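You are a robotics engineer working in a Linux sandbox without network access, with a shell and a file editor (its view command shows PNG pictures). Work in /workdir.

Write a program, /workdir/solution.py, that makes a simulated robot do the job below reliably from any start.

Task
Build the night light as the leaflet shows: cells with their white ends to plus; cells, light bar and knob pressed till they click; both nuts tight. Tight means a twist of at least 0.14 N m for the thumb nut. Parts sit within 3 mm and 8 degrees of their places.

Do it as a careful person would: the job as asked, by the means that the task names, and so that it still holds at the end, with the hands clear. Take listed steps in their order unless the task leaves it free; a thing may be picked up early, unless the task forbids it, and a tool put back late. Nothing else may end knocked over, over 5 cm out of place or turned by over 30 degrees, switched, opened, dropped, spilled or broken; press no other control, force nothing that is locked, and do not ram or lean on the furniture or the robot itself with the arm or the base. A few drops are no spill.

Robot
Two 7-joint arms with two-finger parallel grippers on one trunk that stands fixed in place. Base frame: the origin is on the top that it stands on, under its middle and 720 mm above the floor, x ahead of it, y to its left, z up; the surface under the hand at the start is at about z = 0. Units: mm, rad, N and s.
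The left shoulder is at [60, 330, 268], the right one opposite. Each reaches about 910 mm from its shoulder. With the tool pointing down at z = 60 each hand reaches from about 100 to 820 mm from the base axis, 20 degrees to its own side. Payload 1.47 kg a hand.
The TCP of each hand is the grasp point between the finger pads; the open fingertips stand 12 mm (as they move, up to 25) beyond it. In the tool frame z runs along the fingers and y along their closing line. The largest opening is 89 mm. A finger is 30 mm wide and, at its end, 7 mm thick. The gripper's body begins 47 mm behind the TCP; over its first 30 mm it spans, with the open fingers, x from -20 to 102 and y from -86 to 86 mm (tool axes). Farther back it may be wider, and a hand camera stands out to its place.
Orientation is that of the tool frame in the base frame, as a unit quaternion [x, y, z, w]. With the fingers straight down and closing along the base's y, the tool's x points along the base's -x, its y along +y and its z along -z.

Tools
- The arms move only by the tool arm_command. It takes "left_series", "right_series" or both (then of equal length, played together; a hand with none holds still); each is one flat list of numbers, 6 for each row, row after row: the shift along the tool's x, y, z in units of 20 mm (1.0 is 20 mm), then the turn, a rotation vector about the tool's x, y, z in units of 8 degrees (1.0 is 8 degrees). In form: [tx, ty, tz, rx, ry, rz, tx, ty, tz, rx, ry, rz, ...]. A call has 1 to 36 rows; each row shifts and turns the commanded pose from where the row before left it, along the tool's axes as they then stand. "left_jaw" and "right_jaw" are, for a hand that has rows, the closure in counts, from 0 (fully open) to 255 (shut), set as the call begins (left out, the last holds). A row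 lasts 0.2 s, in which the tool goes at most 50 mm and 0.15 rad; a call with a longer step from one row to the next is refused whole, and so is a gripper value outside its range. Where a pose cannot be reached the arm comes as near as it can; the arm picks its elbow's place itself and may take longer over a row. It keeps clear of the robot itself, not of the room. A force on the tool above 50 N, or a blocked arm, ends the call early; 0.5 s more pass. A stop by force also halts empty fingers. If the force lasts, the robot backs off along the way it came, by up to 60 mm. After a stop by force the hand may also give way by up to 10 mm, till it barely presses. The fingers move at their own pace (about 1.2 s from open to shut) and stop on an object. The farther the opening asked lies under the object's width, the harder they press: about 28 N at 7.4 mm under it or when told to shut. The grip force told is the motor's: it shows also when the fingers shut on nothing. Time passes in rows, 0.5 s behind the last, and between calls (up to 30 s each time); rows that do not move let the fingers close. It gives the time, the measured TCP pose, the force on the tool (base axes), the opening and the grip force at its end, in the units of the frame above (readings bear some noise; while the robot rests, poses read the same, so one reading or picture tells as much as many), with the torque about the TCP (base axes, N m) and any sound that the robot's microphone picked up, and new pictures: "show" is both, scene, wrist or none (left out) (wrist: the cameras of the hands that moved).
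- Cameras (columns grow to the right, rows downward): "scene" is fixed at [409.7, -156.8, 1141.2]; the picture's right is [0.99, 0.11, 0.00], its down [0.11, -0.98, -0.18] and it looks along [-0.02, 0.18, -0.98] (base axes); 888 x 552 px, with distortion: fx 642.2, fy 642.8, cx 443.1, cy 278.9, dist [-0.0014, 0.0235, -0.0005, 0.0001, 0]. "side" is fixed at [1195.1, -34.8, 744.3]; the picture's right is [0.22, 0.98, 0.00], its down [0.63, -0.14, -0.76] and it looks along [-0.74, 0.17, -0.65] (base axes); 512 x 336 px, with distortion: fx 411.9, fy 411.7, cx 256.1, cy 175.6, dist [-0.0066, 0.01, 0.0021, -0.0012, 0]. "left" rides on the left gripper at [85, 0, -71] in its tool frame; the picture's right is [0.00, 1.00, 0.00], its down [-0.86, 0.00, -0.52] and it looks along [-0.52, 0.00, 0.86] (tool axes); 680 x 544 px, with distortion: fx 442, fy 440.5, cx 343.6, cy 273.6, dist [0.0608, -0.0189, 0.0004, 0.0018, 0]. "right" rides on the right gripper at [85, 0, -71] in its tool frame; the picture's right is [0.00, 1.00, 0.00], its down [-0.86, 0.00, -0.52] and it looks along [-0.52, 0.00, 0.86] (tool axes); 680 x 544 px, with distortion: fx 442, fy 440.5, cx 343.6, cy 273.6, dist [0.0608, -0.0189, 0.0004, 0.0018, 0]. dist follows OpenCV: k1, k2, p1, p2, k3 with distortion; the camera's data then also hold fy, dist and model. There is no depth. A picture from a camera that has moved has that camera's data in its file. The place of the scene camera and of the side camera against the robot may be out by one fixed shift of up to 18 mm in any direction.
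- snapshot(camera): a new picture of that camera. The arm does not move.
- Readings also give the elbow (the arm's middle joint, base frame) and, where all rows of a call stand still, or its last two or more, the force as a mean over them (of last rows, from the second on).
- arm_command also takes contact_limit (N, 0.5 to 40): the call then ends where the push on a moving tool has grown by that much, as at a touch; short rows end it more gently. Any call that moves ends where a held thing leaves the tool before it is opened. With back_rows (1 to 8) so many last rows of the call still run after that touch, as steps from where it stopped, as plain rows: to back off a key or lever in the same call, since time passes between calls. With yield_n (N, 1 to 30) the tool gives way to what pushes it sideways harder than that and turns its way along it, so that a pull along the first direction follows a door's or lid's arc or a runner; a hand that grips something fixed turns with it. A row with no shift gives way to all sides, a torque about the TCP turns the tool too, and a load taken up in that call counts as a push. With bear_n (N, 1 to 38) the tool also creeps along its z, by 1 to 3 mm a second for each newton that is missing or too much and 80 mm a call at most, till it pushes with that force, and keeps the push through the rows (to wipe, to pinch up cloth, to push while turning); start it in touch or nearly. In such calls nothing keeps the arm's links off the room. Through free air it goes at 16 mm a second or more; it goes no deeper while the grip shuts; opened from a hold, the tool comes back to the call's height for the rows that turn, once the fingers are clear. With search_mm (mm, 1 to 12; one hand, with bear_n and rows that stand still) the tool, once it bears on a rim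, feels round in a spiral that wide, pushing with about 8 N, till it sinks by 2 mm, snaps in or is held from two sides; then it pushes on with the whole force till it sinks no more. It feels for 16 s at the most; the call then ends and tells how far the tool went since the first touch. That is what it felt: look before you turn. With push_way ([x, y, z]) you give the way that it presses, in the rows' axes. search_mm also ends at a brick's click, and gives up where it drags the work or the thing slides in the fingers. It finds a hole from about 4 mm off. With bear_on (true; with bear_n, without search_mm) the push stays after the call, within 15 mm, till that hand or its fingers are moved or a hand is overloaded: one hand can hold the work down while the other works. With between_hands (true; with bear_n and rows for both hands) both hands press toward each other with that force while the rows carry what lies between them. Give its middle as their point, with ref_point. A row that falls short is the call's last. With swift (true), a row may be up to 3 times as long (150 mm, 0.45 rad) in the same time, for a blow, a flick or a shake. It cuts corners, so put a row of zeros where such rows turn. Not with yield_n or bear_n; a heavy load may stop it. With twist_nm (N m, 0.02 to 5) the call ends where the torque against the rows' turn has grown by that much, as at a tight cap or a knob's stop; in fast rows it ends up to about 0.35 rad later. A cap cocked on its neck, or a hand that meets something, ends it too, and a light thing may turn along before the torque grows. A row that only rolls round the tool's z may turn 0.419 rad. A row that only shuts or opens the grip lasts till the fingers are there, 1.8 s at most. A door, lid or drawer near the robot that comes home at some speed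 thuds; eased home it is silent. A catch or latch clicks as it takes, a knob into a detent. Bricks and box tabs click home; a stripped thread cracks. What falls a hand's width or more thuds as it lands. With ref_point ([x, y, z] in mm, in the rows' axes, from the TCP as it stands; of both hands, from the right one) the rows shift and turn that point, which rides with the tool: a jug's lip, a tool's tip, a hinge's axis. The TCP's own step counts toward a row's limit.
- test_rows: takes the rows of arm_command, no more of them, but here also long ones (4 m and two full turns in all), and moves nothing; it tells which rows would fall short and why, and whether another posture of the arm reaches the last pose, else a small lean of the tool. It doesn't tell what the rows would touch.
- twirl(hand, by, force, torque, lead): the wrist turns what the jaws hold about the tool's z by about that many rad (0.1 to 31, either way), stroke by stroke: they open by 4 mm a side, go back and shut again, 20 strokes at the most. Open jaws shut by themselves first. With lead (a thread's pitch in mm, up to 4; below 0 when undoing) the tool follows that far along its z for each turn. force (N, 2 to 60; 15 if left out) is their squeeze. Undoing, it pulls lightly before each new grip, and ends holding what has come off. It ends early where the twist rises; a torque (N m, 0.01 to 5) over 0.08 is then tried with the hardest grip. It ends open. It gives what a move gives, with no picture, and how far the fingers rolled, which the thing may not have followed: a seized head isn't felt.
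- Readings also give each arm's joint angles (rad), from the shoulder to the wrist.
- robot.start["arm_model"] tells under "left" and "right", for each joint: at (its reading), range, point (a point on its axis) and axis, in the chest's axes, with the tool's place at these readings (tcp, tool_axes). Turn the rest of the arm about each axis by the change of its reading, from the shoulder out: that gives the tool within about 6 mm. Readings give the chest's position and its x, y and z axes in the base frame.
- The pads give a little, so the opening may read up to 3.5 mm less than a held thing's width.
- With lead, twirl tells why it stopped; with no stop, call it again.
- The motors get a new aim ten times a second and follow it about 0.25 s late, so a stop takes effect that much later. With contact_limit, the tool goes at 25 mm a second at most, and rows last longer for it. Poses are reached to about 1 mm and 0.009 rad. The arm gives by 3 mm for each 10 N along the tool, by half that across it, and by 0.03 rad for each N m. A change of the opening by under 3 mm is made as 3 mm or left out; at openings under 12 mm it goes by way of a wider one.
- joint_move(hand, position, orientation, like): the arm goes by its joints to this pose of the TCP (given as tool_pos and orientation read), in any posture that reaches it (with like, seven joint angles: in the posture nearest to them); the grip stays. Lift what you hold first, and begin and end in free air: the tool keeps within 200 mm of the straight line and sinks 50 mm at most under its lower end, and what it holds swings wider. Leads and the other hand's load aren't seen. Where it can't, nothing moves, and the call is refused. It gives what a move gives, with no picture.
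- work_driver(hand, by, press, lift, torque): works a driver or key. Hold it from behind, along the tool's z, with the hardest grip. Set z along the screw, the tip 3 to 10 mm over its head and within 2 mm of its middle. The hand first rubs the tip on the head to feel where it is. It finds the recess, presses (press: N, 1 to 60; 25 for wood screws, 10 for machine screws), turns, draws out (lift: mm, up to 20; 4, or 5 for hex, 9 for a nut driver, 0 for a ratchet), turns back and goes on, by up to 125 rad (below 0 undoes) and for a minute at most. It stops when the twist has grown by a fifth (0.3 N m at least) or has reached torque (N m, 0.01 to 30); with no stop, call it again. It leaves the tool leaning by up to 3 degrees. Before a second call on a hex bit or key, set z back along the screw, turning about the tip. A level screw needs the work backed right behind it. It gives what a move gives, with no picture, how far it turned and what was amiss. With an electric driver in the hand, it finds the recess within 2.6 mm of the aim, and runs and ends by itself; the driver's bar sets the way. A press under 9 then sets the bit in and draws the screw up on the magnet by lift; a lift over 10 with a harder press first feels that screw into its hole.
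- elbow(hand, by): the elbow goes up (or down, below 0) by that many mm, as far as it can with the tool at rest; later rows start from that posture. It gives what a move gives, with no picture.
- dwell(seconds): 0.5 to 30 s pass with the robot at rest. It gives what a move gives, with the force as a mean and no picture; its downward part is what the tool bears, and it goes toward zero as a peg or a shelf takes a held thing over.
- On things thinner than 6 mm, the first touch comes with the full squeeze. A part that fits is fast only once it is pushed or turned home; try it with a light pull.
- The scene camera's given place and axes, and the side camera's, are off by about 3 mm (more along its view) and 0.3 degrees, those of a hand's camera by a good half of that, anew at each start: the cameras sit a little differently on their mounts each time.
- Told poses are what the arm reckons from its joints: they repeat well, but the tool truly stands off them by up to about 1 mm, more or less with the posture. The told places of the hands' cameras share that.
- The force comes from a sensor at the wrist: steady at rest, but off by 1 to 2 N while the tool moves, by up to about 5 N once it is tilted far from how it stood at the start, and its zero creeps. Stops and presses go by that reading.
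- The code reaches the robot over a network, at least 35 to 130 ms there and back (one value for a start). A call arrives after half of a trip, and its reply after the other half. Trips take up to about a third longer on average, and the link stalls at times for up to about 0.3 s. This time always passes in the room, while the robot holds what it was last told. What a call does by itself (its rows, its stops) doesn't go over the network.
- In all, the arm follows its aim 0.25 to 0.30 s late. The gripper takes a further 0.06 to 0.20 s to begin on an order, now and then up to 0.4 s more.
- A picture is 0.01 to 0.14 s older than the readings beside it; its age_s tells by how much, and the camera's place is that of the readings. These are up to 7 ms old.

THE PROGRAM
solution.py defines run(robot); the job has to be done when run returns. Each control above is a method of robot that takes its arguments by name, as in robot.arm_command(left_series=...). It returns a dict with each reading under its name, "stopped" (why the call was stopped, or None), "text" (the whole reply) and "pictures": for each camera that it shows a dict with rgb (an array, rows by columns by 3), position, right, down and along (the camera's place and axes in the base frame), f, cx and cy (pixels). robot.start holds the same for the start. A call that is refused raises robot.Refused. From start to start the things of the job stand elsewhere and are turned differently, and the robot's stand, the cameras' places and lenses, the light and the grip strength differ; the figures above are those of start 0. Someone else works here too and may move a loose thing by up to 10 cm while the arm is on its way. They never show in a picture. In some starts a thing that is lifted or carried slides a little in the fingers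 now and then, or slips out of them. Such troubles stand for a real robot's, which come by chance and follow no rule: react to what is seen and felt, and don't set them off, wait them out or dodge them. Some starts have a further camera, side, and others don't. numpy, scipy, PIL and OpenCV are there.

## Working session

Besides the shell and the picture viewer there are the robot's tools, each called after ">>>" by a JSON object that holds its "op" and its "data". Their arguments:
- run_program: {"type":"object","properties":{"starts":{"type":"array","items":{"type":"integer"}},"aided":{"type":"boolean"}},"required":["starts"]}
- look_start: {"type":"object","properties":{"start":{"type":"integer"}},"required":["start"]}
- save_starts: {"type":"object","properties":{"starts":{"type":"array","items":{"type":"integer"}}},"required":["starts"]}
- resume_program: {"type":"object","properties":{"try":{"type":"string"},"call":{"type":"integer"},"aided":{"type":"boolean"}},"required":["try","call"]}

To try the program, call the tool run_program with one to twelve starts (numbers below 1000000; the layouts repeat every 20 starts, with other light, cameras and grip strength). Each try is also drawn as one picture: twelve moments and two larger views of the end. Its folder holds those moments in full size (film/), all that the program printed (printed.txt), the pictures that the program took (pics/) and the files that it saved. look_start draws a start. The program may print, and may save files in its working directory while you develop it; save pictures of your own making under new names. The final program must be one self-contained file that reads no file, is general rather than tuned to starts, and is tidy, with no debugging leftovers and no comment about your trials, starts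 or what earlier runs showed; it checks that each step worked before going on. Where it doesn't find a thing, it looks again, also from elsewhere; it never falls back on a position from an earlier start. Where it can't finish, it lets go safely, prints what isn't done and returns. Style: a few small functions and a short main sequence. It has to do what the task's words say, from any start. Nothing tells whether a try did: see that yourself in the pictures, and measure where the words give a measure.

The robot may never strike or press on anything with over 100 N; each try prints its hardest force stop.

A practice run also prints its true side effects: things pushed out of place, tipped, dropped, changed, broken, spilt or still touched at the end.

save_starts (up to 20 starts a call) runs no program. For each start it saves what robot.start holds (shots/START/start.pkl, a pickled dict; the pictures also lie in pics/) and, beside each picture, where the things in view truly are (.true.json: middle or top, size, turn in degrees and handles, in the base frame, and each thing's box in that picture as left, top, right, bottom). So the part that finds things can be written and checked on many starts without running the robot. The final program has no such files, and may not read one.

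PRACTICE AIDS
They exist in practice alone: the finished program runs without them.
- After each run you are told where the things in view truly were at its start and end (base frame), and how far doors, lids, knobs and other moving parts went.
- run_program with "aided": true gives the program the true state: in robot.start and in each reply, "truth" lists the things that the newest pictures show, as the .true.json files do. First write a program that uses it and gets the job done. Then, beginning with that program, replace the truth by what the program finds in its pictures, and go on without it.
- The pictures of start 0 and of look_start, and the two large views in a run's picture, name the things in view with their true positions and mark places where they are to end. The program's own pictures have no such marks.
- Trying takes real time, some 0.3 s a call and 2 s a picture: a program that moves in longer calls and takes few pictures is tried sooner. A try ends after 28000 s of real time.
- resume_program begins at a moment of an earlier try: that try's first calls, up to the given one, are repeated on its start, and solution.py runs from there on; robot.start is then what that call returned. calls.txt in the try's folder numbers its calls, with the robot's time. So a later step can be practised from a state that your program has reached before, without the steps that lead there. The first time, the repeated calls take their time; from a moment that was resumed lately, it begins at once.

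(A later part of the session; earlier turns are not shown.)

```bash
cd /workdir; wc -l src/*; cat mk.sh; cat src/a_geom.py src/b_things.py
```

```text
  100 src/a_geom.py
  218 src/b_things.py
  280 src/c_vision.py
  172 src/d_arm.py
  240 src/e_bench.py
  452 src/f_steps.py
 1462 total
#!/bin/bash
cd /workdir
if [ "$1" = final ]; then cat src/*.py > solution.py; else cat src/*.py dev/dbg.py $1 > solution.py; fi
python -m pyflakes solution.py 2>/dev/null; python -c "import ast;ast.parse(open('solution.py').read())"; wc -l solution.py
python dev/smoke.py 2>&1 | tail -3
"""Builds the night light kit: cells, light bar, cover, thumb nuts, knob and the three panels.

Every thing is a set of coloured convex solids. The hand cameras find it by its colours and fit its edges; grasps and
paths are chosen clear of all solids; each part is measured again in the fingers before it is put in its place.
Frames are 4x4 matrices in the robot's base frame; units are mm, rad and N.
"""
from collections import namedtuple
from functools import lru_cache
from itertools import product
from operator import itemgetter

import cv2
import numpy as np
from numpy import pi
from numpy.linalg import inv, norm
from scipy.ndimage import binary_dilation, distance_transform_edt
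from scipy.spatial import ConvexHull
from scipy.spatial.distance import cdist
from scipy.spatial.transform import Rotation


# ---------------------------------------------------------------------------------------------------------- geometry

first = itemgetter(0)


def pose(place=(0, 0, 0), turn=(0, 0, 0)):
    """The frame at a place, turned by a rotation vector."""
    frame = np.eye(4)
    frame[:3, :3], frame[:3, 3] = cv2.Rodrigues(np.array(turn, float))[0], place
    return frame


def turn_of(frame):
    return Rotation.from_matrix(frame[:3, :3]).as_rotvec()


def apply(frame, points):
    return np.asarray(points, float) @ frame[:3, :3].T + frame[:3, 3]


def moved(frame, shift=(0, 0, 0), turn=(0, 0, 0)):
    """The frame shifted, and turned about its own origin, in the base's axes."""
    return pose(frame[:3, 3] + shift, turn) @ pose(-frame[:3, 3]) @ frame


def raised(frame, height):
    return moved(frame, (0, 0, height))


def downward(place, yaw, tilt=0.0):
    """A tool frame with the fingers down and the camera on the side that yaw points to; tilt raises the camera."""
    return pose(place, (0, 0, yaw)) @ pose(turn=(pi, 0, 0)) @ pose(turn=(0, tilt, 0))


def yaw_of(frame):
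    """The heading of the frame's x axis, for an upright frame and for a downward one."""
    return np.arctan2(-frame[0, 1] * np.sign(frame[2, 2]), frame[1, 1] * np.sign(frame[2, 2]))


def lean_of(frame):
    """The angle between the frame's z axis and straight up."""
    return np.arccos(np.clip(frame[2, 2], -1, 1))


def levelled(frame, middle, axis):
    """The frame turned about its x or z axis (0 or 2) through the middle, till y is level and the third axis points up."""
    turns = [pose(middle, np.eye(3)[axis] * angle) @ pose(-middle) for angle in np.arange(0, 2 * pi, 0.02)]
    return frame @ max(turns, key=lambda turn: (frame @ turn)[2, 2 - axis])


def grid(*axes):
    return np.stack(np.meshgrid(*axes, indexing="ij"), -1).reshape(-1, len(axes))


def prism(outline, low, high):
    return np.array([(x, y, z) for x, y in outline for z in (low, high)], float)


def block(length, width, low, high, x=0, y=0):
    return prism(grid((-0.5, 0.5), (-0.5, 0.5)) * (length, width) + (x, y), low, high)


def circle(radius, x=0, y=0, sides=20):
    angles = np.arange(sides) * 2 * pi / sides
    return np.column_stack([x + radius * np.cos(angles), y + radius * np.sin(angles)])


def drum(radius, low, high, x=0, y=0, sides=20):
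    return prism(circle(radius, x, y, sides), low, high)


def rounded(length, width, radius):
    corners = grid((-1, 1), (-1, 1)) * (length / 2 - radius, width / 2 - radius)
    return np.vstack([circle(radius, x, y, 8) for x, y in corners])


def sheet(outline, back=-2, front=2):
    """A flat upright piece whose outline is given in x and z."""
    return prism(outline, back, front)[:, [0, 2, 1]]


# ------------------------------------------------------------------------------------------------------------ things

class Kind:
    """A shape made of convex solids, each with the shade that it shows (None where its outline is of no use).

    It is searched for by its slices (shades and planes) at about the height level. rests are the frames in which it may
    lie, seen from an upright one on the same spot; play tells how far its height, roll and pitch may differ from those.
    """

    def __init__(self, name, solids, step, slices=(), level=0, rests=(np.eye(4),), play=(0.5, 1e-4, 1e-4), least=1):
        self.name, self.solids, self.step, self.least = name, solids, step, least
        self.slices, self.level, self.rests, self.play = slices, level, rests, play
        hulls = [ConvexHull(corners) for _, corners in solids]
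        faces = [np.unique(hull.equations.round(5), axis=0) for hull in hulls]
        self.planes = np.array([np.resize(planes, (max(map(len, faces)), 4)) for planes in faces])
        self.shades = np.array([str(shade) for shade, _ in solids])
        self.corners = [hull.points[hull.vertices] for hull in hulls]
        edges = [self.edge_points(hull) for hull in hulls]
        self.points, self.along, self.face_a, self.face_b = np.vstack(edges).transpose(1, 0, 2)
        self.point_shades = np.repeat(self.shades, [len(points) for points in edges])
        self.surface = np.vstack([self.points, *self.corners])
        self.middle, self.half = (self.surface.max(0) + self.surface.min(0)) / 2, np.ptp(self.surface, axis=0) / 2
        self.radius = norm(self.surface - self.middle, axis=1).max()

    def edge_points(self, hull):
        """Points along a solid's edges, each with its edge's direction and the normals of the faces that meet there."""
        rows = []
        for face, side in product(range(len(hull.simplices)), range(3)):
            other = hull.neighbors[face, side]
            normals = hull.equations[[face, other], :3]
            start, end = hull.points[np.delete(hull.simplices[face], side)]
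            length = norm(end - start)
            if face < other and normals[0] @ normals[1] < 0.9999 and length > 0.5:
                count = max(self.least, round(length / self.step))
                rows += [(start + (end - start) * (n + 0.5) / count, (end - start) / length, *normals)
                         for n in range(count)]
        return np.array(rows)

    def outside(self, points):
        """How far each point lies outside each solid (below 0 inside)."""
        return (np.tensordot(points, self.planes[..., :3], (1, 2)) + self.planes[..., 3]).max(-1)

    def crossed(self, eye, points, grown, which=slice(None)):
        """Whether the line from the eye to each point passes through one of the solids."""
        planes = self.planes[which]
        height = planes[..., :3] @ eye + planes[..., 3] - grown
        rate = np.tensordot(points - eye, planes[..., :3], (1, 2)) + 1e-9
        share = -height / rate
        enters, leaves = np.where(rate < 0, share, 0).max(-1), np.where(rate > 0, share, 1).min(-1)
        return ((enters > 0) & (enters < np.minimum(leaves, 1))).any(-1)


class Thing:
    """A kind at a frame."""

    def __init__(self, kind, frame=np.eye(4)):
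        self.kind, self.frame = kind, frame

    @property
    def middle(self):
        return apply(self.frame, self.kind.middle)

    def local(self, points):
        return (points - self.frame[:3, 3]) @ self.frame[:3, :3]

    def room_to(self, other, limit):
        """How far it is from another thing, up to the limit (below 0 where they overlap)."""
        if norm(self.middle - other.middle) < self.kind.radius + other.kind.radius + limit:
            for one, two in ((self, other), (other, self)):
                points = two.local(apply(one.frame, one.kind.surface))
                near = (abs(points - two.kind.middle) < two.kind.half + limit).all(1)
                limit = two.kind.outside(points[near]).min(initial=limit)
        return limit


def tipped(angles, headings, height):
    """Frames leant by the angles toward so many headings, about a point at that height."""
    return [pose((0, 0, height + 3), (-y, x, 0)) @ pose((0, 0, -height))
            for angle in angles for x, y in circle(angle, sides=headings)]


def overturned(middle, quarters, height):
    """The frame rolled by quarter turns about its x axis, with the point that was middle high now at that height."""
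    return pose((0, 0, height), (quarters * pi / 2, 0, 0)) @ pose((0, 0, -middle))


def flat(height):
    return pose((0, 0, height))


def panel(name, shade, pieces):
    solids = [(shade, sheet(piece)) for piece in [grid((-TAB / 2, TAB / 2), (0, SLOT_DEPTH)), *pieces]]
    return Kind(name, solids, 3, [(shade, pose((0, 0, 40), (pi / 2, 0, 0)))], BOARD_TOP, play=(0.5, 0.02, 0.002), least=4)


def peak(x, half, foot, top):
    return [(x - half, foot), (x + half, foot), (x, top)]


HALF_TURN = pose(turn=(0, 0, pi))
BOTH_WAYS = [np.eye(4), HALF_TURN]
ON_SIDE = [2, 0, 1]
KNOB_FLIP, NUT_FLIP, BAR_FLIP = overturned(16.3, 2, 0), overturned(14, 2, 0), overturned(14.8, 2, 0)
COVER_FLIPS = [overturned(19, quarters, height) for quarters, height in ((1, 29.3), (2, 19), (3, 29.3))]
LOOSELY = (8, 0.3, 0.3)
BOARD_TOP = 10
STAND_PLACES = [(205, -90), (205, -5), (205, 80)]
TAB, SLOT_DEPTH, LED_PITCH = 70, 8, 12

BOARD = Kind("board", [
    ("grey", block(600, 320, 0, BOARD_TOP)),
    ("white", block(130, 18, 10, 10.05, 0, -145)),
    *[("wood", block(7, 22, 10, 27, x, -20)) for x in (-262, -228, -180, -146)],
    *[("wood", block(8, 40, 10, 20, x, -100)) for x in (-250, -160)],
    *[(None, drum(4, 10, 22, x, 50, 8)) for x in (-245, -180)],
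    *[("wood", block(60, 5, 10, 22, x, y + side)) for x, y in STAND_PLACES for side in (-4.8, 4.8)],
], 8, [("grey", flat(10))], 0, BOTH_WAYS)

LEAFLET = Kind("leaflet", [
    ("grey", prism([(-96, 0), (96, 0), (55, 267), (53, 267)], -210, 210)[:, ON_SIDE]),
], 10, [("grey", pose((0, -21.5, 133.5), (np.arctan2(267, 149), 0, 0)))])

PLATE = [
    ("wood", prism(rounded(190, 94, 4), 0, 10)),
    *[(None, drum(2.5, 10, 58, x, 18, 8)) for x in (-84, 84)],
    ("white", drum(6.8, 10, 14, 0, -30)),
    (None, drum(3, 13, 22, 0, -30, 8)),
]

BASE = Kind("base", [
    *PLATE,
    ("dark", block(116, 12.9, 10, 13, 0, 18)),
    *[("dark", block(12.4, 16, 10, 30, x, 18)) for x in (-64, 64)],
    (None, block(6, 12, 10, 28, 0, 18)),
    *[(None, block(6, 20, 10, 22, x, 18)) for x in (-46.5, -12.5, 12.5, 46.5)],
    *[("white", block(8.9, 2.05, 10.1, 10.2, x, 1)) for x in (-46.5, -12.5, 12.5, 46.5)],
    *[("white", block(2.05, 8.9, 10.1, 10.2, x, 1)) for x in (-12.5, 46.5)],
], 3, [("wood", flat(10)), ("dark", flat(14))], BOARD_TOP, BOTH_WAYS)

COVER = Kind("cover", [
    ("wood", np.vstack([prism(rounded(190, 58.5, 2.5), 0, 37.3), prism(rounded(189, 57, 2.5), 37.3, 38)])),
    *[("dark", block(70.4, 4.3, 37.95, 38.05, 0, y)) for y in (-15, 0, 15)],
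    *[("dark", drum(3.15, 37.95, 38.05, x, 0, 12)) for x in (-84, 84)],
], 3, [("wood", flat(38)), ("dark", flat(38))], BOARD_TOP, [np.eye(4), *COVER_FLIPS], (0.5, 0.01, 0.01))

COVERED_BASE = Kind("base", PLATE + [(shade, corners + (0, 18, 10)) for shade, corners in COVER.solids], 3,
                    [("wood", flat(10)), ("wood", flat(48)), ("dark", flat(48))], BOARD_TOP, BOTH_WAYS)

BAR = Kind("light bar", [
    ("white", block(139.7, 35.8, 6.7, 13)),
    *[(None, block(4, 4, 0, 7, x)) for x in (-64, 64)],
    *[("yellow", block(4.4, 4.4, 13, 14.8, x, y)) for x, y in grid(np.arange(-3, 4) * LED_PITCH, (-13, 0, 13))],
], 3, [("white", flat(13))], 10, [np.eye(4), *tipped([0.3], 4, 10), BAR_FLIP], LOOSELY)

CELL = Kind("cell", [
    ("green", drum(6.8, -24.4, 12.2, 0, 6.9, 16)[:, ON_SIDE]),
    ("white", drum(7.0, 12.2, 24.4, 0, 6.9, 16)[:, ON_SIDE]),
], 2, [("green", flat(7)), ("white", flat(7))], 6, [np.eye(4), *tipped([0.25], 2, 7)], LOOSELY)

KNOB = Kind("knob", [
    ("dark", np.vstack([drum(10.5, 0, 15.3), drum(9.2, 15.3, 16.3)])),
], 2, [("dark", flat(8))], 8, [np.eye(4), *tipped([0.6], 4, 8), *tipped([pi / 2], 8, 8)], (5, 0.25, 0.25))

NUT = Kind("thumb nut", [
    (None, np.vstack([drum(11, 5, 13.4), drum(10, 13.4, 14)])),
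    ("yellow", drum(11.3, 13.3, 13.4)),
    ("yellow", drum(10.3, 4.9, 5)),
    (None, drum(7, 0, 5, sides=10)),
    ("dark", drum(3.05, 13.95, 14.05, sides=12)),
], 2, [("yellow", flat(13.35))], 20, [flat(12), np.eye(4), NUT_FLIP, *tipped([0.9, pi / 2], 8, 7.5)], (3, 0.02, 0.02))

PANELS = [
    panel("forest panel", "green", [grid((-50, 50), (8, 26)), *[peak(x, 9.8, 26, top) for x, top in (
        (-36, 48.5), (-14, 55.5), (14, 55.5), (36, 48.5))]]),
    panel("mountain panel", "blue", [grid((-50, 50), (8, 43)), peak(0, 28.5, 43, 82.5), *[
        [(50 * side, 43), (31 * side, 65), (8 * side, 43)] for side in (-1, 1)]]),
    panel("sun panel", "yellow", [np.vstack([grid((-50, 50), (8,)), circle(50, 0, 66, 48)])]),
]
PARTS = [COVER, *PANELS, BAR, NUT, NUT, CELL, CELL, KNOB]
SMALL = [CELL, KNOB, NUT]

CLEARING = Kind("clearing", [(None, drum(45, BOARD_TOP + 5, 40))], 10)
UNSEEN = Kind("unseen", [(None, block(800, 1200, 0, 270, 515))], 20)
TABLE = Kind("table", [(None, block(4000, 4000, -100, 0))], 4000)
STAND = Kind("robot", [("plain", drum(radius, 0, top, x, y, 12)) for radius, top, x, y in (
    (66, 10, 60, -330), (66, 10, 60, 330), (52, 170, 60, -330), (52, 170, 60, 330), (42, 140, 0, 0), (18, 700, 0, 0))], 10)
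BERTH = Kind("berth", [(None, drum(*size, 60, y, 16)) for size in ((74, 15, 330), (86, 60, 100)) for y in (-330, 330)], 10)


def tip_reach(gap):
    """How far the fingertips stand beyond the TCP at this opening."""
    return np.sqrt(55 ** 2 - ((gap - 17.5) / 2) ** 2) - 29.7


def mirrored(solids):
    return [(shade, corners * (1, side, 1)) for shade, corners in solids for side in (-1, 1)]


OPEN = 88.9
OPEN_FINGERS = Kind("fingers", mirrored([
    ("dark", sheet(rounded(29.5, 34, 2.9) + (0, -5.5), 44.45, 46.4)),
    ("dark", sheet(rounded(31.2, 44, 2.9) + (0, -9.5), 46.15, 51.55)),
    ("dark", block(15.8, 6, -48, 1.2, 0, 55.25)),
]), 1.5)


@lru_cache(None)
def hand_kind(gap):
    """The gripper and its camera at this opening, in the tool frame."""
    tip, half = tip_reach(gap), gap / 2
    finger = np.vstack([sheet(rounded(31, 39, 3) + (0, tip - 19.3), half, half + 7),
                        block(16, 14, tip - 11, tip - 11, 0, half + 7), block(20, 20, tip - 62, tip - 55, 0, half + 22)])
    knuckles = block(32, half + 42, -90, tip - 58, 0, half / 2 + 21)
    body = [block(58, 100, -160, -47, 8.5), block(72, 36, -105, -53, 66), block(40, 80, -125, -83, -38),
            drum(50, -260, -160, sides=12)]
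    return Kind("hand", mirrored([("dark", finger), (None, knuckles)]) + [(None, corners) for corners in body], 3)
```

```bash
cd /workdir; cat src/c_vision.py
```

```text
# ------------------------------------------------------------------------------------------------------------ vision

SURE, LIKELY = 0.6, 0.45
WORK_AREA = (40, 820), (-500, 500)
SHADES = {  # each is higher on a thing of that colour than around it
    "white": lambda r, g, b: np.minimum(np.minimum(r, g), b),
    "dark": lambda r, g, b: -np.maximum(np.maximum(r, g), b),
    "grey": lambda r, g, b: b - r,
    "blue": lambda r, g, b: b - r,
    "wood": lambda r, g, b: r - (g + b) / 2,
    "green": lambda r, g, b: g - r,
    "yellow": lambda r, g, b: 0.6 * (r + g - b),
}


class View:
    """A picture of a hand's camera, with the camera's frame and the hand that shows in it."""

    def __init__(self, picture, frame, hand):
        self.rgb, self.frame, self.hand, self.shades = picture["rgb"], frame, hand, {}
        self.focus = picture["f"]
        self.lens = np.array([[picture["f"], 0, picture["cx"]], [0, picture["fy"], picture["cy"]], [0, 0, 1]])
        self.distortion = np.array(picture["dist"], float)

    @property
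    def eye(self):
        return self.frame[:3, 3]

    def move(self, correction):
        self.frame, self.hand = correction @ self.frame, [Thing(part.kind, correction @ part.frame) for part in self.hand]

    def shade(self, name):
        """The picture in one shade, freed of distortion."""
        if name not in self.shades:
            image = cv2.GaussianBlur(SHADES[name](*cv2.split(self.rgb.astype(np.float32))), (0, 0), 0.6)
            maps = cv2.initUndistortRectifyMap(self.lens, self.distortion, None, self.lens, image.shape[::-1], 5)
            self.shades[name] = cv2.remap(image, *maps, cv2.INTER_CUBIC, borderValue=np.nan)
        return self.shades[name]

    def project(self, points):
        """The pixels of points, and their depths."""
        scaled = (points - self.eye) @ self.frame[:3, :3] @ self.lens.T
        return scaled[..., :2] / np.maximum(scaled[..., 2:], 1), scaled[..., 2]

    def shows(self, points, border=0):
        pixels, depths = self.project(points)
        return (depths > 20) & ((pixels > border) & (pixels < np.array(self.rgb.shape[1::-1]) - border)).all(-1)


def sample(image, pixels):
    return cv2.remap(image, pixels.astype(np.float32), None, cv2.INTER_LINEAR, borderValue=np.nan)


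def in_line(view, thing, other):
    """Whether the other thing may cover this one in the view, or show right behind it."""
    rays = np.array([thing.middle, other.middle]) - view.eye
    ranges = norm(rays, axis=1)
    widths = np.arcsin(np.minimum(np.array([thing.kind.radius, other.kind.radius]) / ranges, 1))
    return widths[1] > 1.5 or np.arccos(np.clip(rays[0] @ rays[1] / ranges.prod(), -1, 1)) < widths.sum()


def outline(view, thing, others):
    """The thing's edge points that stand out in the view, with the outward normal across the line of sight at each."""
    kind, eye = thing.kind, thing.local(view.eye)
    rays = kind.points - eye
    on_rim = ((kind.face_a * rays).sum(1) > 0) != ((kind.face_b * rays).sum(1) > 0)
    index = np.flatnonzero(on_rim & (kind.point_shades != "None") & view.shows(apply(thing.frame, kind.points), 12))
    rays = rays[index] / norm(rays[index], axis=1)[:, None]
    normals = np.cross(rays, kind.along[index])
    lengthwise = norm(normals, axis=1)
    normals *= (np.sign((normals * (kind.face_a + kind.face_b)[index]).sum(1)) / (lengthwise + 1e-9))[:, None]
    points, rays, normals = apply(thing.frame, kind.points[index]), *(np.array([rays, normals]) @ thing.frame[:3, :3].T)
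    clear, shades = lengthwise > 0.3, kind.point_shades[index]
    for other in [thing, *(other for other in others if in_line(view, thing, other))]:
        eye, grown = other.local(view.eye), 1 if other in view.hand else -0.3
        clear &= ~other.kind.crossed(eye, other.local(points - 2 * rays), grown)
        for shade in set(shades) & set(other.kind.shades):
            chosen = shades == shade
            behind = other.local((points + 1.2 * normals + 150 * rays)[chosen])
            clear[chosen] &= ~other.kind.crossed(eye, behind, 0, other.kind.shades == shade)
    return index[clear], points[clear], normals[clear]


def find_edges(view, thing, others, reach):
    """For each outline point, the plane through the eye and the nearest edge of its shade, within reach mm.

    Rows hold the point in the thing's frame, the plane, the edge's strength (0 to 1) and the size of a pixel there.
    """
    index, points, normals = outline(view, thing, others)
    if not len(index):
        return np.zeros((0, 9))
    pixels, depths = view.project(points)
    across = (normals @ view.frame[:3, :3])[:, :2]
    across /= norm(across, axis=1)[:, None]
    span = max(2.0, reach * view.focus / np.median(depths))
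    offsets = np.arange(-np.ceil(span) - 1.5, np.ceil(span) + 1.6, 0.5)
    profiles, shades = np.zeros((len(index), len(offsets))), thing.kind.point_shades[index]
    for shade in set(shades):
        chosen = shades == shade
        profiles[chosen] = sample(view.shade(shade), pixels[chosen, None] + offsets[:, None] * across[chosen, None])
    falls, offsets = np.nan_to_num(profiles[:, :-4] - profiles[:, 4:]), offsets[2:-2]
    peaks = falls[:, 1:-1] * (falls[:, 1:-1] >= np.maximum(falls[:, :-2], falls[:, 2:]))
    best = 1 + (peaks * np.exp(-0.5 * (offsets[1:-1] / span) ** 2)).argmax(1)
    before, fall, after = np.take_along_axis(falls, best[:, None] + (-1, 0, 1), 1).T
    offset = offsets[best] + 0.5 * np.clip((before - after) / np.minimum(2 * (before - 2 * fall + after), -1e-6), -1, 1)
    strength = np.clip((fall - 3) / 12, 0, 1) * (fall >= np.maximum(before, after))
    lines = np.column_stack([across, -(across * pixels).sum(1) - offset]) @ view.lens @ view.frame[:3, :3].T
    lines /= norm(lines, axis=1)[:, None]
    return np.column_stack([thing.kind.points[index], lines, -lines @ view.eye, strength, depths / view.focus])


def stiffness(shifts, turns, frame=np.eye(4)):
    """The weight of a belief about a frame, from how far it may be off along and about the axes of a frame."""
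    axes = np.kron(np.eye(2), frame[:3, :3])
    return axes @ np.diag(1 / np.square([*shifts, *turns])) @ axes.T


def fit(kind, guess, belief, views, others, reaches=(3, 1.5, 0.8)):
    """The frame near the guess at which the kind's outline lies on edges, and the share of the outline that does."""
    frame = guess
    for reach in reaches:
        edges = np.vstack([find_edges(view, Thing(kind, frame), [*others, *view.hand], reach) for view in views])
        normals, strength, noise = edges[:, 3:6], edges[:, 7], np.hypot(0.6 * edges[:, 8], 0.2)
        for _ in range(4):
            points = apply(frame, edges[:, :3])
            misses = (points * normals).sum(1) + edges[:, 6]
            weights = strength / (1 + (misses / np.maximum(reach / 2, noise)) ** 2) ** 2 / (3 * noise) ** 2
            rates = np.hstack([normals, np.cross(points - frame[:3, 3], normals)])
            drift = np.r_[(frame - guess)[:3, 3], turn_of(frame @ inv(guess))]
            step = np.linalg.solve(belief + rates.T * weights @ rates, -belief @ drift - rates.T @ (weights * misses))
            frame = moved(frame, step[:3], step[3:])
    return frame, (strength * np.exp(-0.25 * (misses / noise) ** 2)).sum() / (len(edges) + 5)


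def mask_of(view, kind, others):
    """An image that is NaN where the view shows the robot, or a known thing that could be taken for the kind."""
    mask = np.zeros(view.rgb.shape[:2], np.float32)
    for other in [*others, *view.hand]:
        for shade, corners in zip(other.kind.shades, other.kind.corners):
            pixels, depths = view.project(apply(other.frame, corners))
            if depths.min() > 5 and (shade == kind.slices[0][0] or other.kind.name in ("hand", "leaflet", "robot")):
                hull = cv2.convexHull(np.int32(pixels))
                cv2.polylines(cv2.fillConvexPoly(mask, hull, np.nan), [hull], True, np.nan, 5)
    return mask


def contrast_pairs(kind, shade, plane):
    """Pairs of points in a plane through the kind, one just inside and one just outside its solids of that shade."""
    span = np.arange(-1.6 * kind.radius - 10, 1.6 * kind.radius + 10, kind.step)
    points = apply(plane, grid(span, span, [0]))
    inside = (kind.outside(points)[:, kind.shades == shade].min(1) < 0.1).reshape(len(span), -1)
    depths, nearest = distance_transform_edt(binary_dilation(inside), return_indices=True)
    points, chosen = points.reshape(len(span), -1, 3), inside & (depths < 4.5)
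    return np.random.default_rng(0).permutation(np.stack([points[chosen], points[tuple(nearest)][chosen]], 1))[:60]


def likely_places(kind, views, others, count):
    """The upright frames at which the kind's outline shows the most contrast, the best first."""
    step, masks = kind.step, [mask_of(view, kind, others) for view in views]
    border = int(1.6 * kind.radius / step) + 8
    xs, ys = (np.arange(low - border * step, high + border * step, step) for low, high in WORK_AREA)

    @lru_cache(None)
    def layer(shade, height):
        places = grid(xs, ys, [height]).reshape(len(xs), len(ys), 3)
        seen = np.array([sample(view.shade(shade) + mask, view.project(places)[0]) for view, mask in zip(views, masks)])
        mean = cv2.divide(np.nansum(seen, 0), np.isfinite(seen).sum(0, np.float32))
        return np.maximum(mean, np.nanpercentile(mean, 90)) if kind is KNOB else mean

    def shifted(shade, point):
        row, column, level = np.round(point / (step, step, 2 * step)).astype(int) + (border, border, 0)
        return layer(shade, 2 * step * level)[row:row + len(xs) - 2 * border, column:column + len(ys) - 2 * border]

    yaws = np.linspace(0, 2 * pi, 1 if kind in (KNOB, NUT) else 48, endpoint=False)
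    scores = np.zeros((len(yaws), len(xs) - 2 * border, len(ys) - 2 * border), np.float32)
    for shade, plane in kind.slices:
        pairs = contrast_pairs(kind, shade, plane)
        for score, yaw in zip(scores, yaws):
            for inner, outer in apply(pose((0, 0, kind.level), (0, 0, yaw)), pairs):
                score += cv2.patchNaNs(shifted(shade, inner) - shifted(shade, outer), 0).clip(-40, 40) / len(pairs)
    best, found = scores.max(0), []
    for board in (other for other in others if other.kind is BOARD):
        places = board.local(grid(xs[border:-border], ys[border:-border], [0]))
        best[(abs(places[:, :2]) > BOARD.half[:2] + 200).any(1).reshape(best.shape)] = -99
    for _ in range(count):
        row, column = np.unravel_index(best.argmax(), best.shape)
        found.append(pose((xs[row + border], ys[column + border], 0), (0, 0, yaws[scores[:, row, column].argmax()])))
        cv2.circle(best, (int(column), int(row)), 4, -99, -1)
    return found


def tumbled(kind, places, views, others, seed):
    """The frame near these places, turned any way, in which a flat kind shows the most contrast along its outline."""
    (shade, plane), dice, count = kind.slices[0], np.random.default_rng(seed), 3000
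    images = [view.shade(shade) + mask_of(view, kind, others) for view in views]
    inner, outer = (contrast_pairs(kind, shade, plane) - kind.middle).transpose(1, 0, 2)
    turns = Rotation.random(count, random_state=seed)
    middles = np.resize([apply(place, kind.middle) for place in places], (count, 3))
    for spread in np.geomspace(1, 0.04, 14):
        turns = Rotation.from_rotvec(dice.normal(0, 0.4 * spread, (count, 3))) * turns
        middles = middles + dice.normal(0, 20 * spread, (count, 3))
        pairs = np.vstack([inner * (1 - spread * dice.random((len(inner), 1))), outer + 2 * spread * (outer - inner)])
        points = middles[:, None] + pairs @ turns.as_matrix().transpose(0, 2, 1)
        seen = np.array([np.split(sample(image, view.project(points)[0]), 2, 1) for view, image in zip(views, images)])
        scores = np.nan_to_num(seen[:, 0] - seen[:, 1]).clip(-40, 40).mean((0, 2)) + points[..., 2].min(1).clip(max=0)
        best = np.resize(np.argsort(-scores)[:int(30 + 300 * spread)], count)
        turns, middles = turns[best], middles[best]
    return pose(middles[0], turns[0].as_rotvec()) @ pose(-kind.middle)


def is_possible(thing, other):
    """Whether the thing can be there beside the other one: not the same, not sunk in, nor small and half inside it."""
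    if other.kind is thing.kind:
        return norm(thing.middle - other.middle) > 10
    if other.kind in (TABLE, BOARD) and thing.room_to(other, 0) < -6:
        return False
    gaps = other.kind.outside(other.local(thing.middle[None]))[0, other.kind.shades != "None"]
    return thing.kind not in SMALL or gaps.min(initial=99) > 3


def settle(kind, guesses, views, others, reaches):
    """The best fit from these guesses, as a thing, and its support.

    The first guess is trusted a little more, and a part that hides its marked top less.
    """
    def tried(guess, play=kind.play, bonus=0.0, reaches=reaches):
        belief = stiffness((20, 20, play[0]), (*play[1:], 0.3), pose(turn=(0, 0, yaw_of(guess))))
        frame, support = fit(kind, guess, belief, views, others, reaches)
        support *= all(is_possible(Thing(kind, frame), other) for other in others)
        return support + bonus - {BAR: 0.25, COVER: 0.04}.get(kind, 0) * (lean_of(frame) > 1), Thing(kind, frame), support

    fits = [tried(guesses[0], bonus=0.03, reaches=reaches[-2:]), tried(guesses[0], bonus=0.03), *map(tried, guesses[1:])]
    best = max(fits, key=first)
    if kind is BAR:
        best = max(best, *(tried(best[1].frame @ pose((shift, 0, 0))) for shift in (-LED_PITCH, LED_PITCH)), key=first)
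    if kind in PARTS:
        best = max(best, tried(best[1].frame, LOOSELY, -0.05), key=first)
    return best[1:]


def floor_under(point, boards):
    return BOARD_TOP * any((abs(board.local(point)[:2]) < BOARD.half[:2] + 1).all() for board in boards)


def search(kind, views, others):
    """Things of this kind that the views seem to show, each with its support, the best first."""
    found, boards = [], [other for other in others if other.kind is BOARD]
    places, reaches = likely_places(kind, views, others, 6), (2 * kind.step, kind.step, 2, 1)
    for place in places:
        if kind in (COVER, *PANELS) and place[:3, 0] @ boards[0].frame[:3, 0] < 0:
            place = place @ HALF_TURN
        guesses = [raised(place, floor_under(apply(place, kind.middle), boards)) @ rest for rest in kind.rests]
        found.append(settle(kind, guesses, views, others, reaches))
    for seed in range(4 * (kind in PANELS)):
        if max(support for _, support in found) < SURE + 0.05:
            found.append(settle(kind, [tumbled(kind, places, views, others, seed)], views, others, reaches))
    return sorted(found, key=lambda pair: -pair[1])


def hole_vote(knob, views):
    """Above 0 where the views show a hole in the knob's underside or none in its top; below 0 the other way round."""
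    vote = 0
    for view, (height, side) in product(views, ((0, -1), (16, 1))):
        eye = knob.local(view.eye) - (0, 0, height)
        if side * eye[2] > 0.25 * norm(eye):
            rings = apply(knob.frame, [drum(radius, height, height) for radius in (1, 2, 3, 5)])
            shades = sample(view.shade("dark"), view.project(rings)[0])
            vote += side * np.nan_to_num(0.1 - min(abs(np.diff(shades, axis=0) / np.median(shades)).mean(), 0.2))
    return vote


def align(views, board, others):
    """Shifts each view so that all agree on where the board is."""
    belief = stiffness((3, 3, 0.01), (1e-4, 1e-4, 0.003))
    seen = [fit(BOARD, board.frame, belief, [view], others, (8, 5, 3, 2))[0] for view in views]
    board.frame = moved(board.frame, np.mean([frame - board.frame for frame in seen], 0)[:3, 3])
    for view, frame in zip(views, seen):
        view.move(board.frame @ inv(frame))
```

```bash
cd /workdir; cat src/d_arm.py
```

```text
# -------------------------------------------------------------------------------------------------------------- arms

CAMERA = pose((85, 0, -70.5), (0, -0.5433, 0)) @ pose(turn=(0, 0, pi / 2))
JOINT_GIVE = 1e-3 / np.array([1500, 1500, 1000, 1000, 1000, 800, 800])
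TOOL_GIVE = np.diag([0.15, 0.15, 0.3])
ROW_UNITS = np.repeat([20, np.radians(8)], 3)
STILL = np.zeros(6)
LINK_RADIUS = 55


class Trouble(Exception):
    """A step did not work out."""


class Arm:
    """An arm with its gripper and camera. aim is the pose that it was last told; grasp, the held part's in the tool."""

    def __init__(self, robot, side):
        self.robot, self.side, self.inward = robot, side, 1 if side == "right" else -1
        self.model = {key: np.array(value, float) for key, value in robot.start["arm_model"][side].items()}
        self.chest = pose(robot.start["chest position"])
        self.shoulder = apply(self.chest, self.model["point"][0])
        self.flange = pose(self.model["tcp"], Rotation.from_matrix(self.model["tool_axes"].T).as_rotvec())
        self.camera, self.clicks, self.zero = CAMERA, 0, np.zeros(3)
        self.held = self.grasp = self.taken_at = None
        self.read(robot.start)
        self.aim, self.parking = self.tool, downward((260, -470 * self.inward, 420), -0.6 * self.inward)
        self.parked_joints = self.solve(self.parking, self.rough_joints(self.parking, 1.2))
        self.parked_links = self.links(self.parked_joints)

    def chain(self, joints):
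        """The joints' points and axes, and the tool's frame, at these angles."""
        frame, points, axes = self.chest, [], []
        for point, axis, angle in zip(self.model["point"], self.model["axis"], joints - self.model["at"]):
            points.append(apply(frame, point))
            axes.append(frame[:3, :3] @ axis)
            frame = frame @ pose(point, axis * angle) @ pose(-point)
        return np.array(points), np.array(axes), frame @ self.flange

    def rough_joints(self, goal, swing):
        """Joint angles that roughly point the arm at the goal, with the shoulder swung inward by so much."""
        offset = goal[:3, 3] - 250 * goal[:3, 2] - self.shoulder
        bearing = np.arctan2(offset[1], offset[0])
        return np.array([self.inward * bearing + swing, 0.2, -swing, 2, 0, 1, self.inward * (bearing - yaw_of(goal))])

    def solve(self, goal, like):
        """The joint angles that reach the goal, like the given ones and with the same first angle, or None."""
        joints = like.copy()
        for _ in range(25):
            points, axes, tool = self.chain(joints)
            error = np.r_[(goal - tool)[:3, 3] / 300, turn_of(goal @ inv(tool))]
            if norm(error) < 1e-3:
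                joints[6] = (joints[6] + pi) % (2 * pi) - pi
                low, high = self.model["range"].T
                return joints if (joints > low + 0.12).all() and (joints < high - 0.12).all() and joints[3] > 0.7 else None
            rates = np.hstack([np.cross(axes, tool[:3, 3] - points) / 300, axes])[1:]
            step = np.linalg.solve(rates @ rates.T + 1e-3 * np.eye(6), rates @ error)
            joints[1:] += step / max(1, norm(step) / 0.7)
        return None

    def lifted(self, tool, joints, floor):
        """Postures like the given one that have the tool higher and higher up, and above the floor, or drawn back."""
        lifts = np.unique(np.maximum((0, 40, 90, 160, 240, 330), floor - tool[2, 3]))
        postures = [self.solve(raised(tool, lift), joints) if lift else joints for lift in lifts]
        return [posture for posture in (*postures, self.solve(tool @ pose((0, 0, -90)), joints)) if posture is not None]

    def nudged(self, joints, dice):
        return np.clip(joints + dice.normal(0, 0.35, 7), *(self.model["range"] + (0.2, -0.2)).T)

    def links(self, joints):
        """The middles of balls of LINK_RADIUS that cover the arm from the shoulder to the wrist."""
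        points, axes, _ = self.chain(joints)
        shoulder, elbow, wrist = points[[1, 3, 5]]
        housing = shoulder + 70 * self.inward * axes[1]
        return np.vstack([np.linspace(housing, points[2], 5), np.linspace(elbow, wrist, 6),
                          *(points[n] + np.outer((-45, 45), axes[n]) for n in (3, 5))])

    def hand(self, tool, gap=None):
        """The gripper, and what it holds, with the tool at this frame."""
        held = [Thing(self.held.kind, tool @ self.grasp)] if self.held else []
        return [Thing(hand_kind(round(self.gap if gap is None else gap)), tool), *held]

    def read(self, reply):
        """Takes in a reply, and tells whether the call was stopped."""
        turn = Rotation.from_quat(reply[self.side + "_orientation"]).as_rotvec()
        self.reply, self.tool = reply, pose(reply[self.side + "_tool_pos"], turn)
        self.joints, self.force, self.moment, self.gap = (
            np.array(reply[self.side + key]) for key in ("_joint angles", "_ft_force", "_moment", "_finger_gap"))
        self.gap, self.clicks = float(self.gap), self.clicks + reply["text"].count("snap")
        if reply["stopped"]:
            self.aim = self.tool
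        if self.held and "left the tool" in str(reply["stopped"]):
            lost, self.held = self.held, None
            lost.frame = raised(self.tool @ self.grasp, (self.taken_at - self.tool)[2, 3])
            raise Trouble(f"the {lost.kind.name} slipped out of the fingers")
        return bool(reply["stopped"])

    def send(self, rows, gap=None, **options):
        """Plays rows of shifts in mm and turns in rad."""
        if gap is not None:
            options[self.side + "_jaw"] = round(255 * (1 - min(gap / OPEN, 1)))
        series = (np.array(rows) / ROW_UNITS).ravel().tolist()
        return any(self.read(self.robot.arm_command(**{self.side + "_series": series[n:n + 216]}, **options))
                   for n in range(0, len(series), 216))

    def move(self, goal, step=10, **options):
        """Moves the tool straight to the goal, so many mm a row, and tells whether it was stopped."""
        change, self.aim = inv(self.aim) @ goal, goal
        count = int(max(norm(change[:3, 3]) / step, norm(turn_of(change)) / 0.1)) + 1
        shift, turn = change[:3, 3] / count, turn_of(change) / count
        return self.send([np.r_[apply(pose(turn=-n * turn), shift), turn] for n in range(count)] + [STILL], **options)

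    def swing(self, joints, goal):
        """Goes by the joints to the goal in that posture, or else straight if it is near. Tells whether it was stopped."""
        place, orientation = goal[:3, 3].tolist(), Rotation.from_matrix(goal[:3, :3]).as_quat().tolist()
        try:
            reply = self.robot.joint_move(hand=self.side, position=place, orientation=orientation, like=joints.tolist())
        except self.robot.Refused:
            if abs(joints - self.joints).max() > 0.6:
                raise Trouble("the arm found no way")
            return self.move(goal)
        self.aim = goal
        return self.read(reply)

    def look(self):
        self.send([STILL], show="wrist")
        picture = self.reply["pictures"][self.side]
        axes = np.column_stack([picture[key] for key in ("right", "down", "along")]) @ CAMERA[:3, :3].T
        self.tool = pose(self.tool[:3, 3], Rotation.from_matrix(axes).as_rotvec())
        return View(picture, self.tool @ self.camera, self.hand(self.tool))

    def grip(self, gap):
        self.send([STILL], gap)

    def reach(self, goal):
        """Moves to a goal close by through free air, and takes out what the arm lags behind."""
        self.move(goal)
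        for _ in range(3):
            miss = (goal - self.tool)[:3, 3]
            if norm(miss) > 4:
                raise Trouble("the arm fell short")
            if norm(miss[:2]) > 0.45:
                self.move(moved(self.aim, 0.7 * miss))
        self.zero = self.force

    def touch(self, shift):
        """Moves slowly by the shift, and tells whether the tool met something."""
        return self.move(moved(self.aim, shift), 2, contact_limit=4)

    def push(self, force):
        """Bears straight down with this force, allowing for how the arm gives."""
        points, axes, tool = self.chain(self.joints)
        rates = np.cross(axes, tool[:3, 3] - points)
        give = rates.T * JOINT_GIVE @ rates + tool[:3, :3] @ TOOL_GIVE @ tool[:3, :3].T
        self.move(moved(self.aim, give @ np.clip(self.force - self.zero - (0, 0, force), -10, 40)), 1.5)

    def roll(self, angle, step=0.4, **options):
        """Turns the tool about its own axis, and tells whether it was stopped."""
        count, self.aim = int(abs(angle) / step) + 1, self.aim @ pose(turn=(0, 0, angle))
        return self.send([(0, 0, 0, 0, 0, angle / count)] * count, **options)

    def calibrate(self, views):
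        """Corrects the camera's place on the hand from where the open fingers show in these views."""
        tools = [view.hand[0].frame for view in views]
        for view, tool in zip(views, tools):
            view.frame, view.hand = CAMERA, []
        fingers, _ = fit(OPEN_FINGERS, np.eye(4), stiffness((3, 3, 3), (1e-5,) * 3), views, [], (5, 4, 3, 2, 1, 0.6))
        self.camera = moved(CAMERA, -fingers[:3, 3])
        for view, tool in zip(views, tools):
            view.frame, view.hand = tool @ self.camera, self.hand(tool)
```

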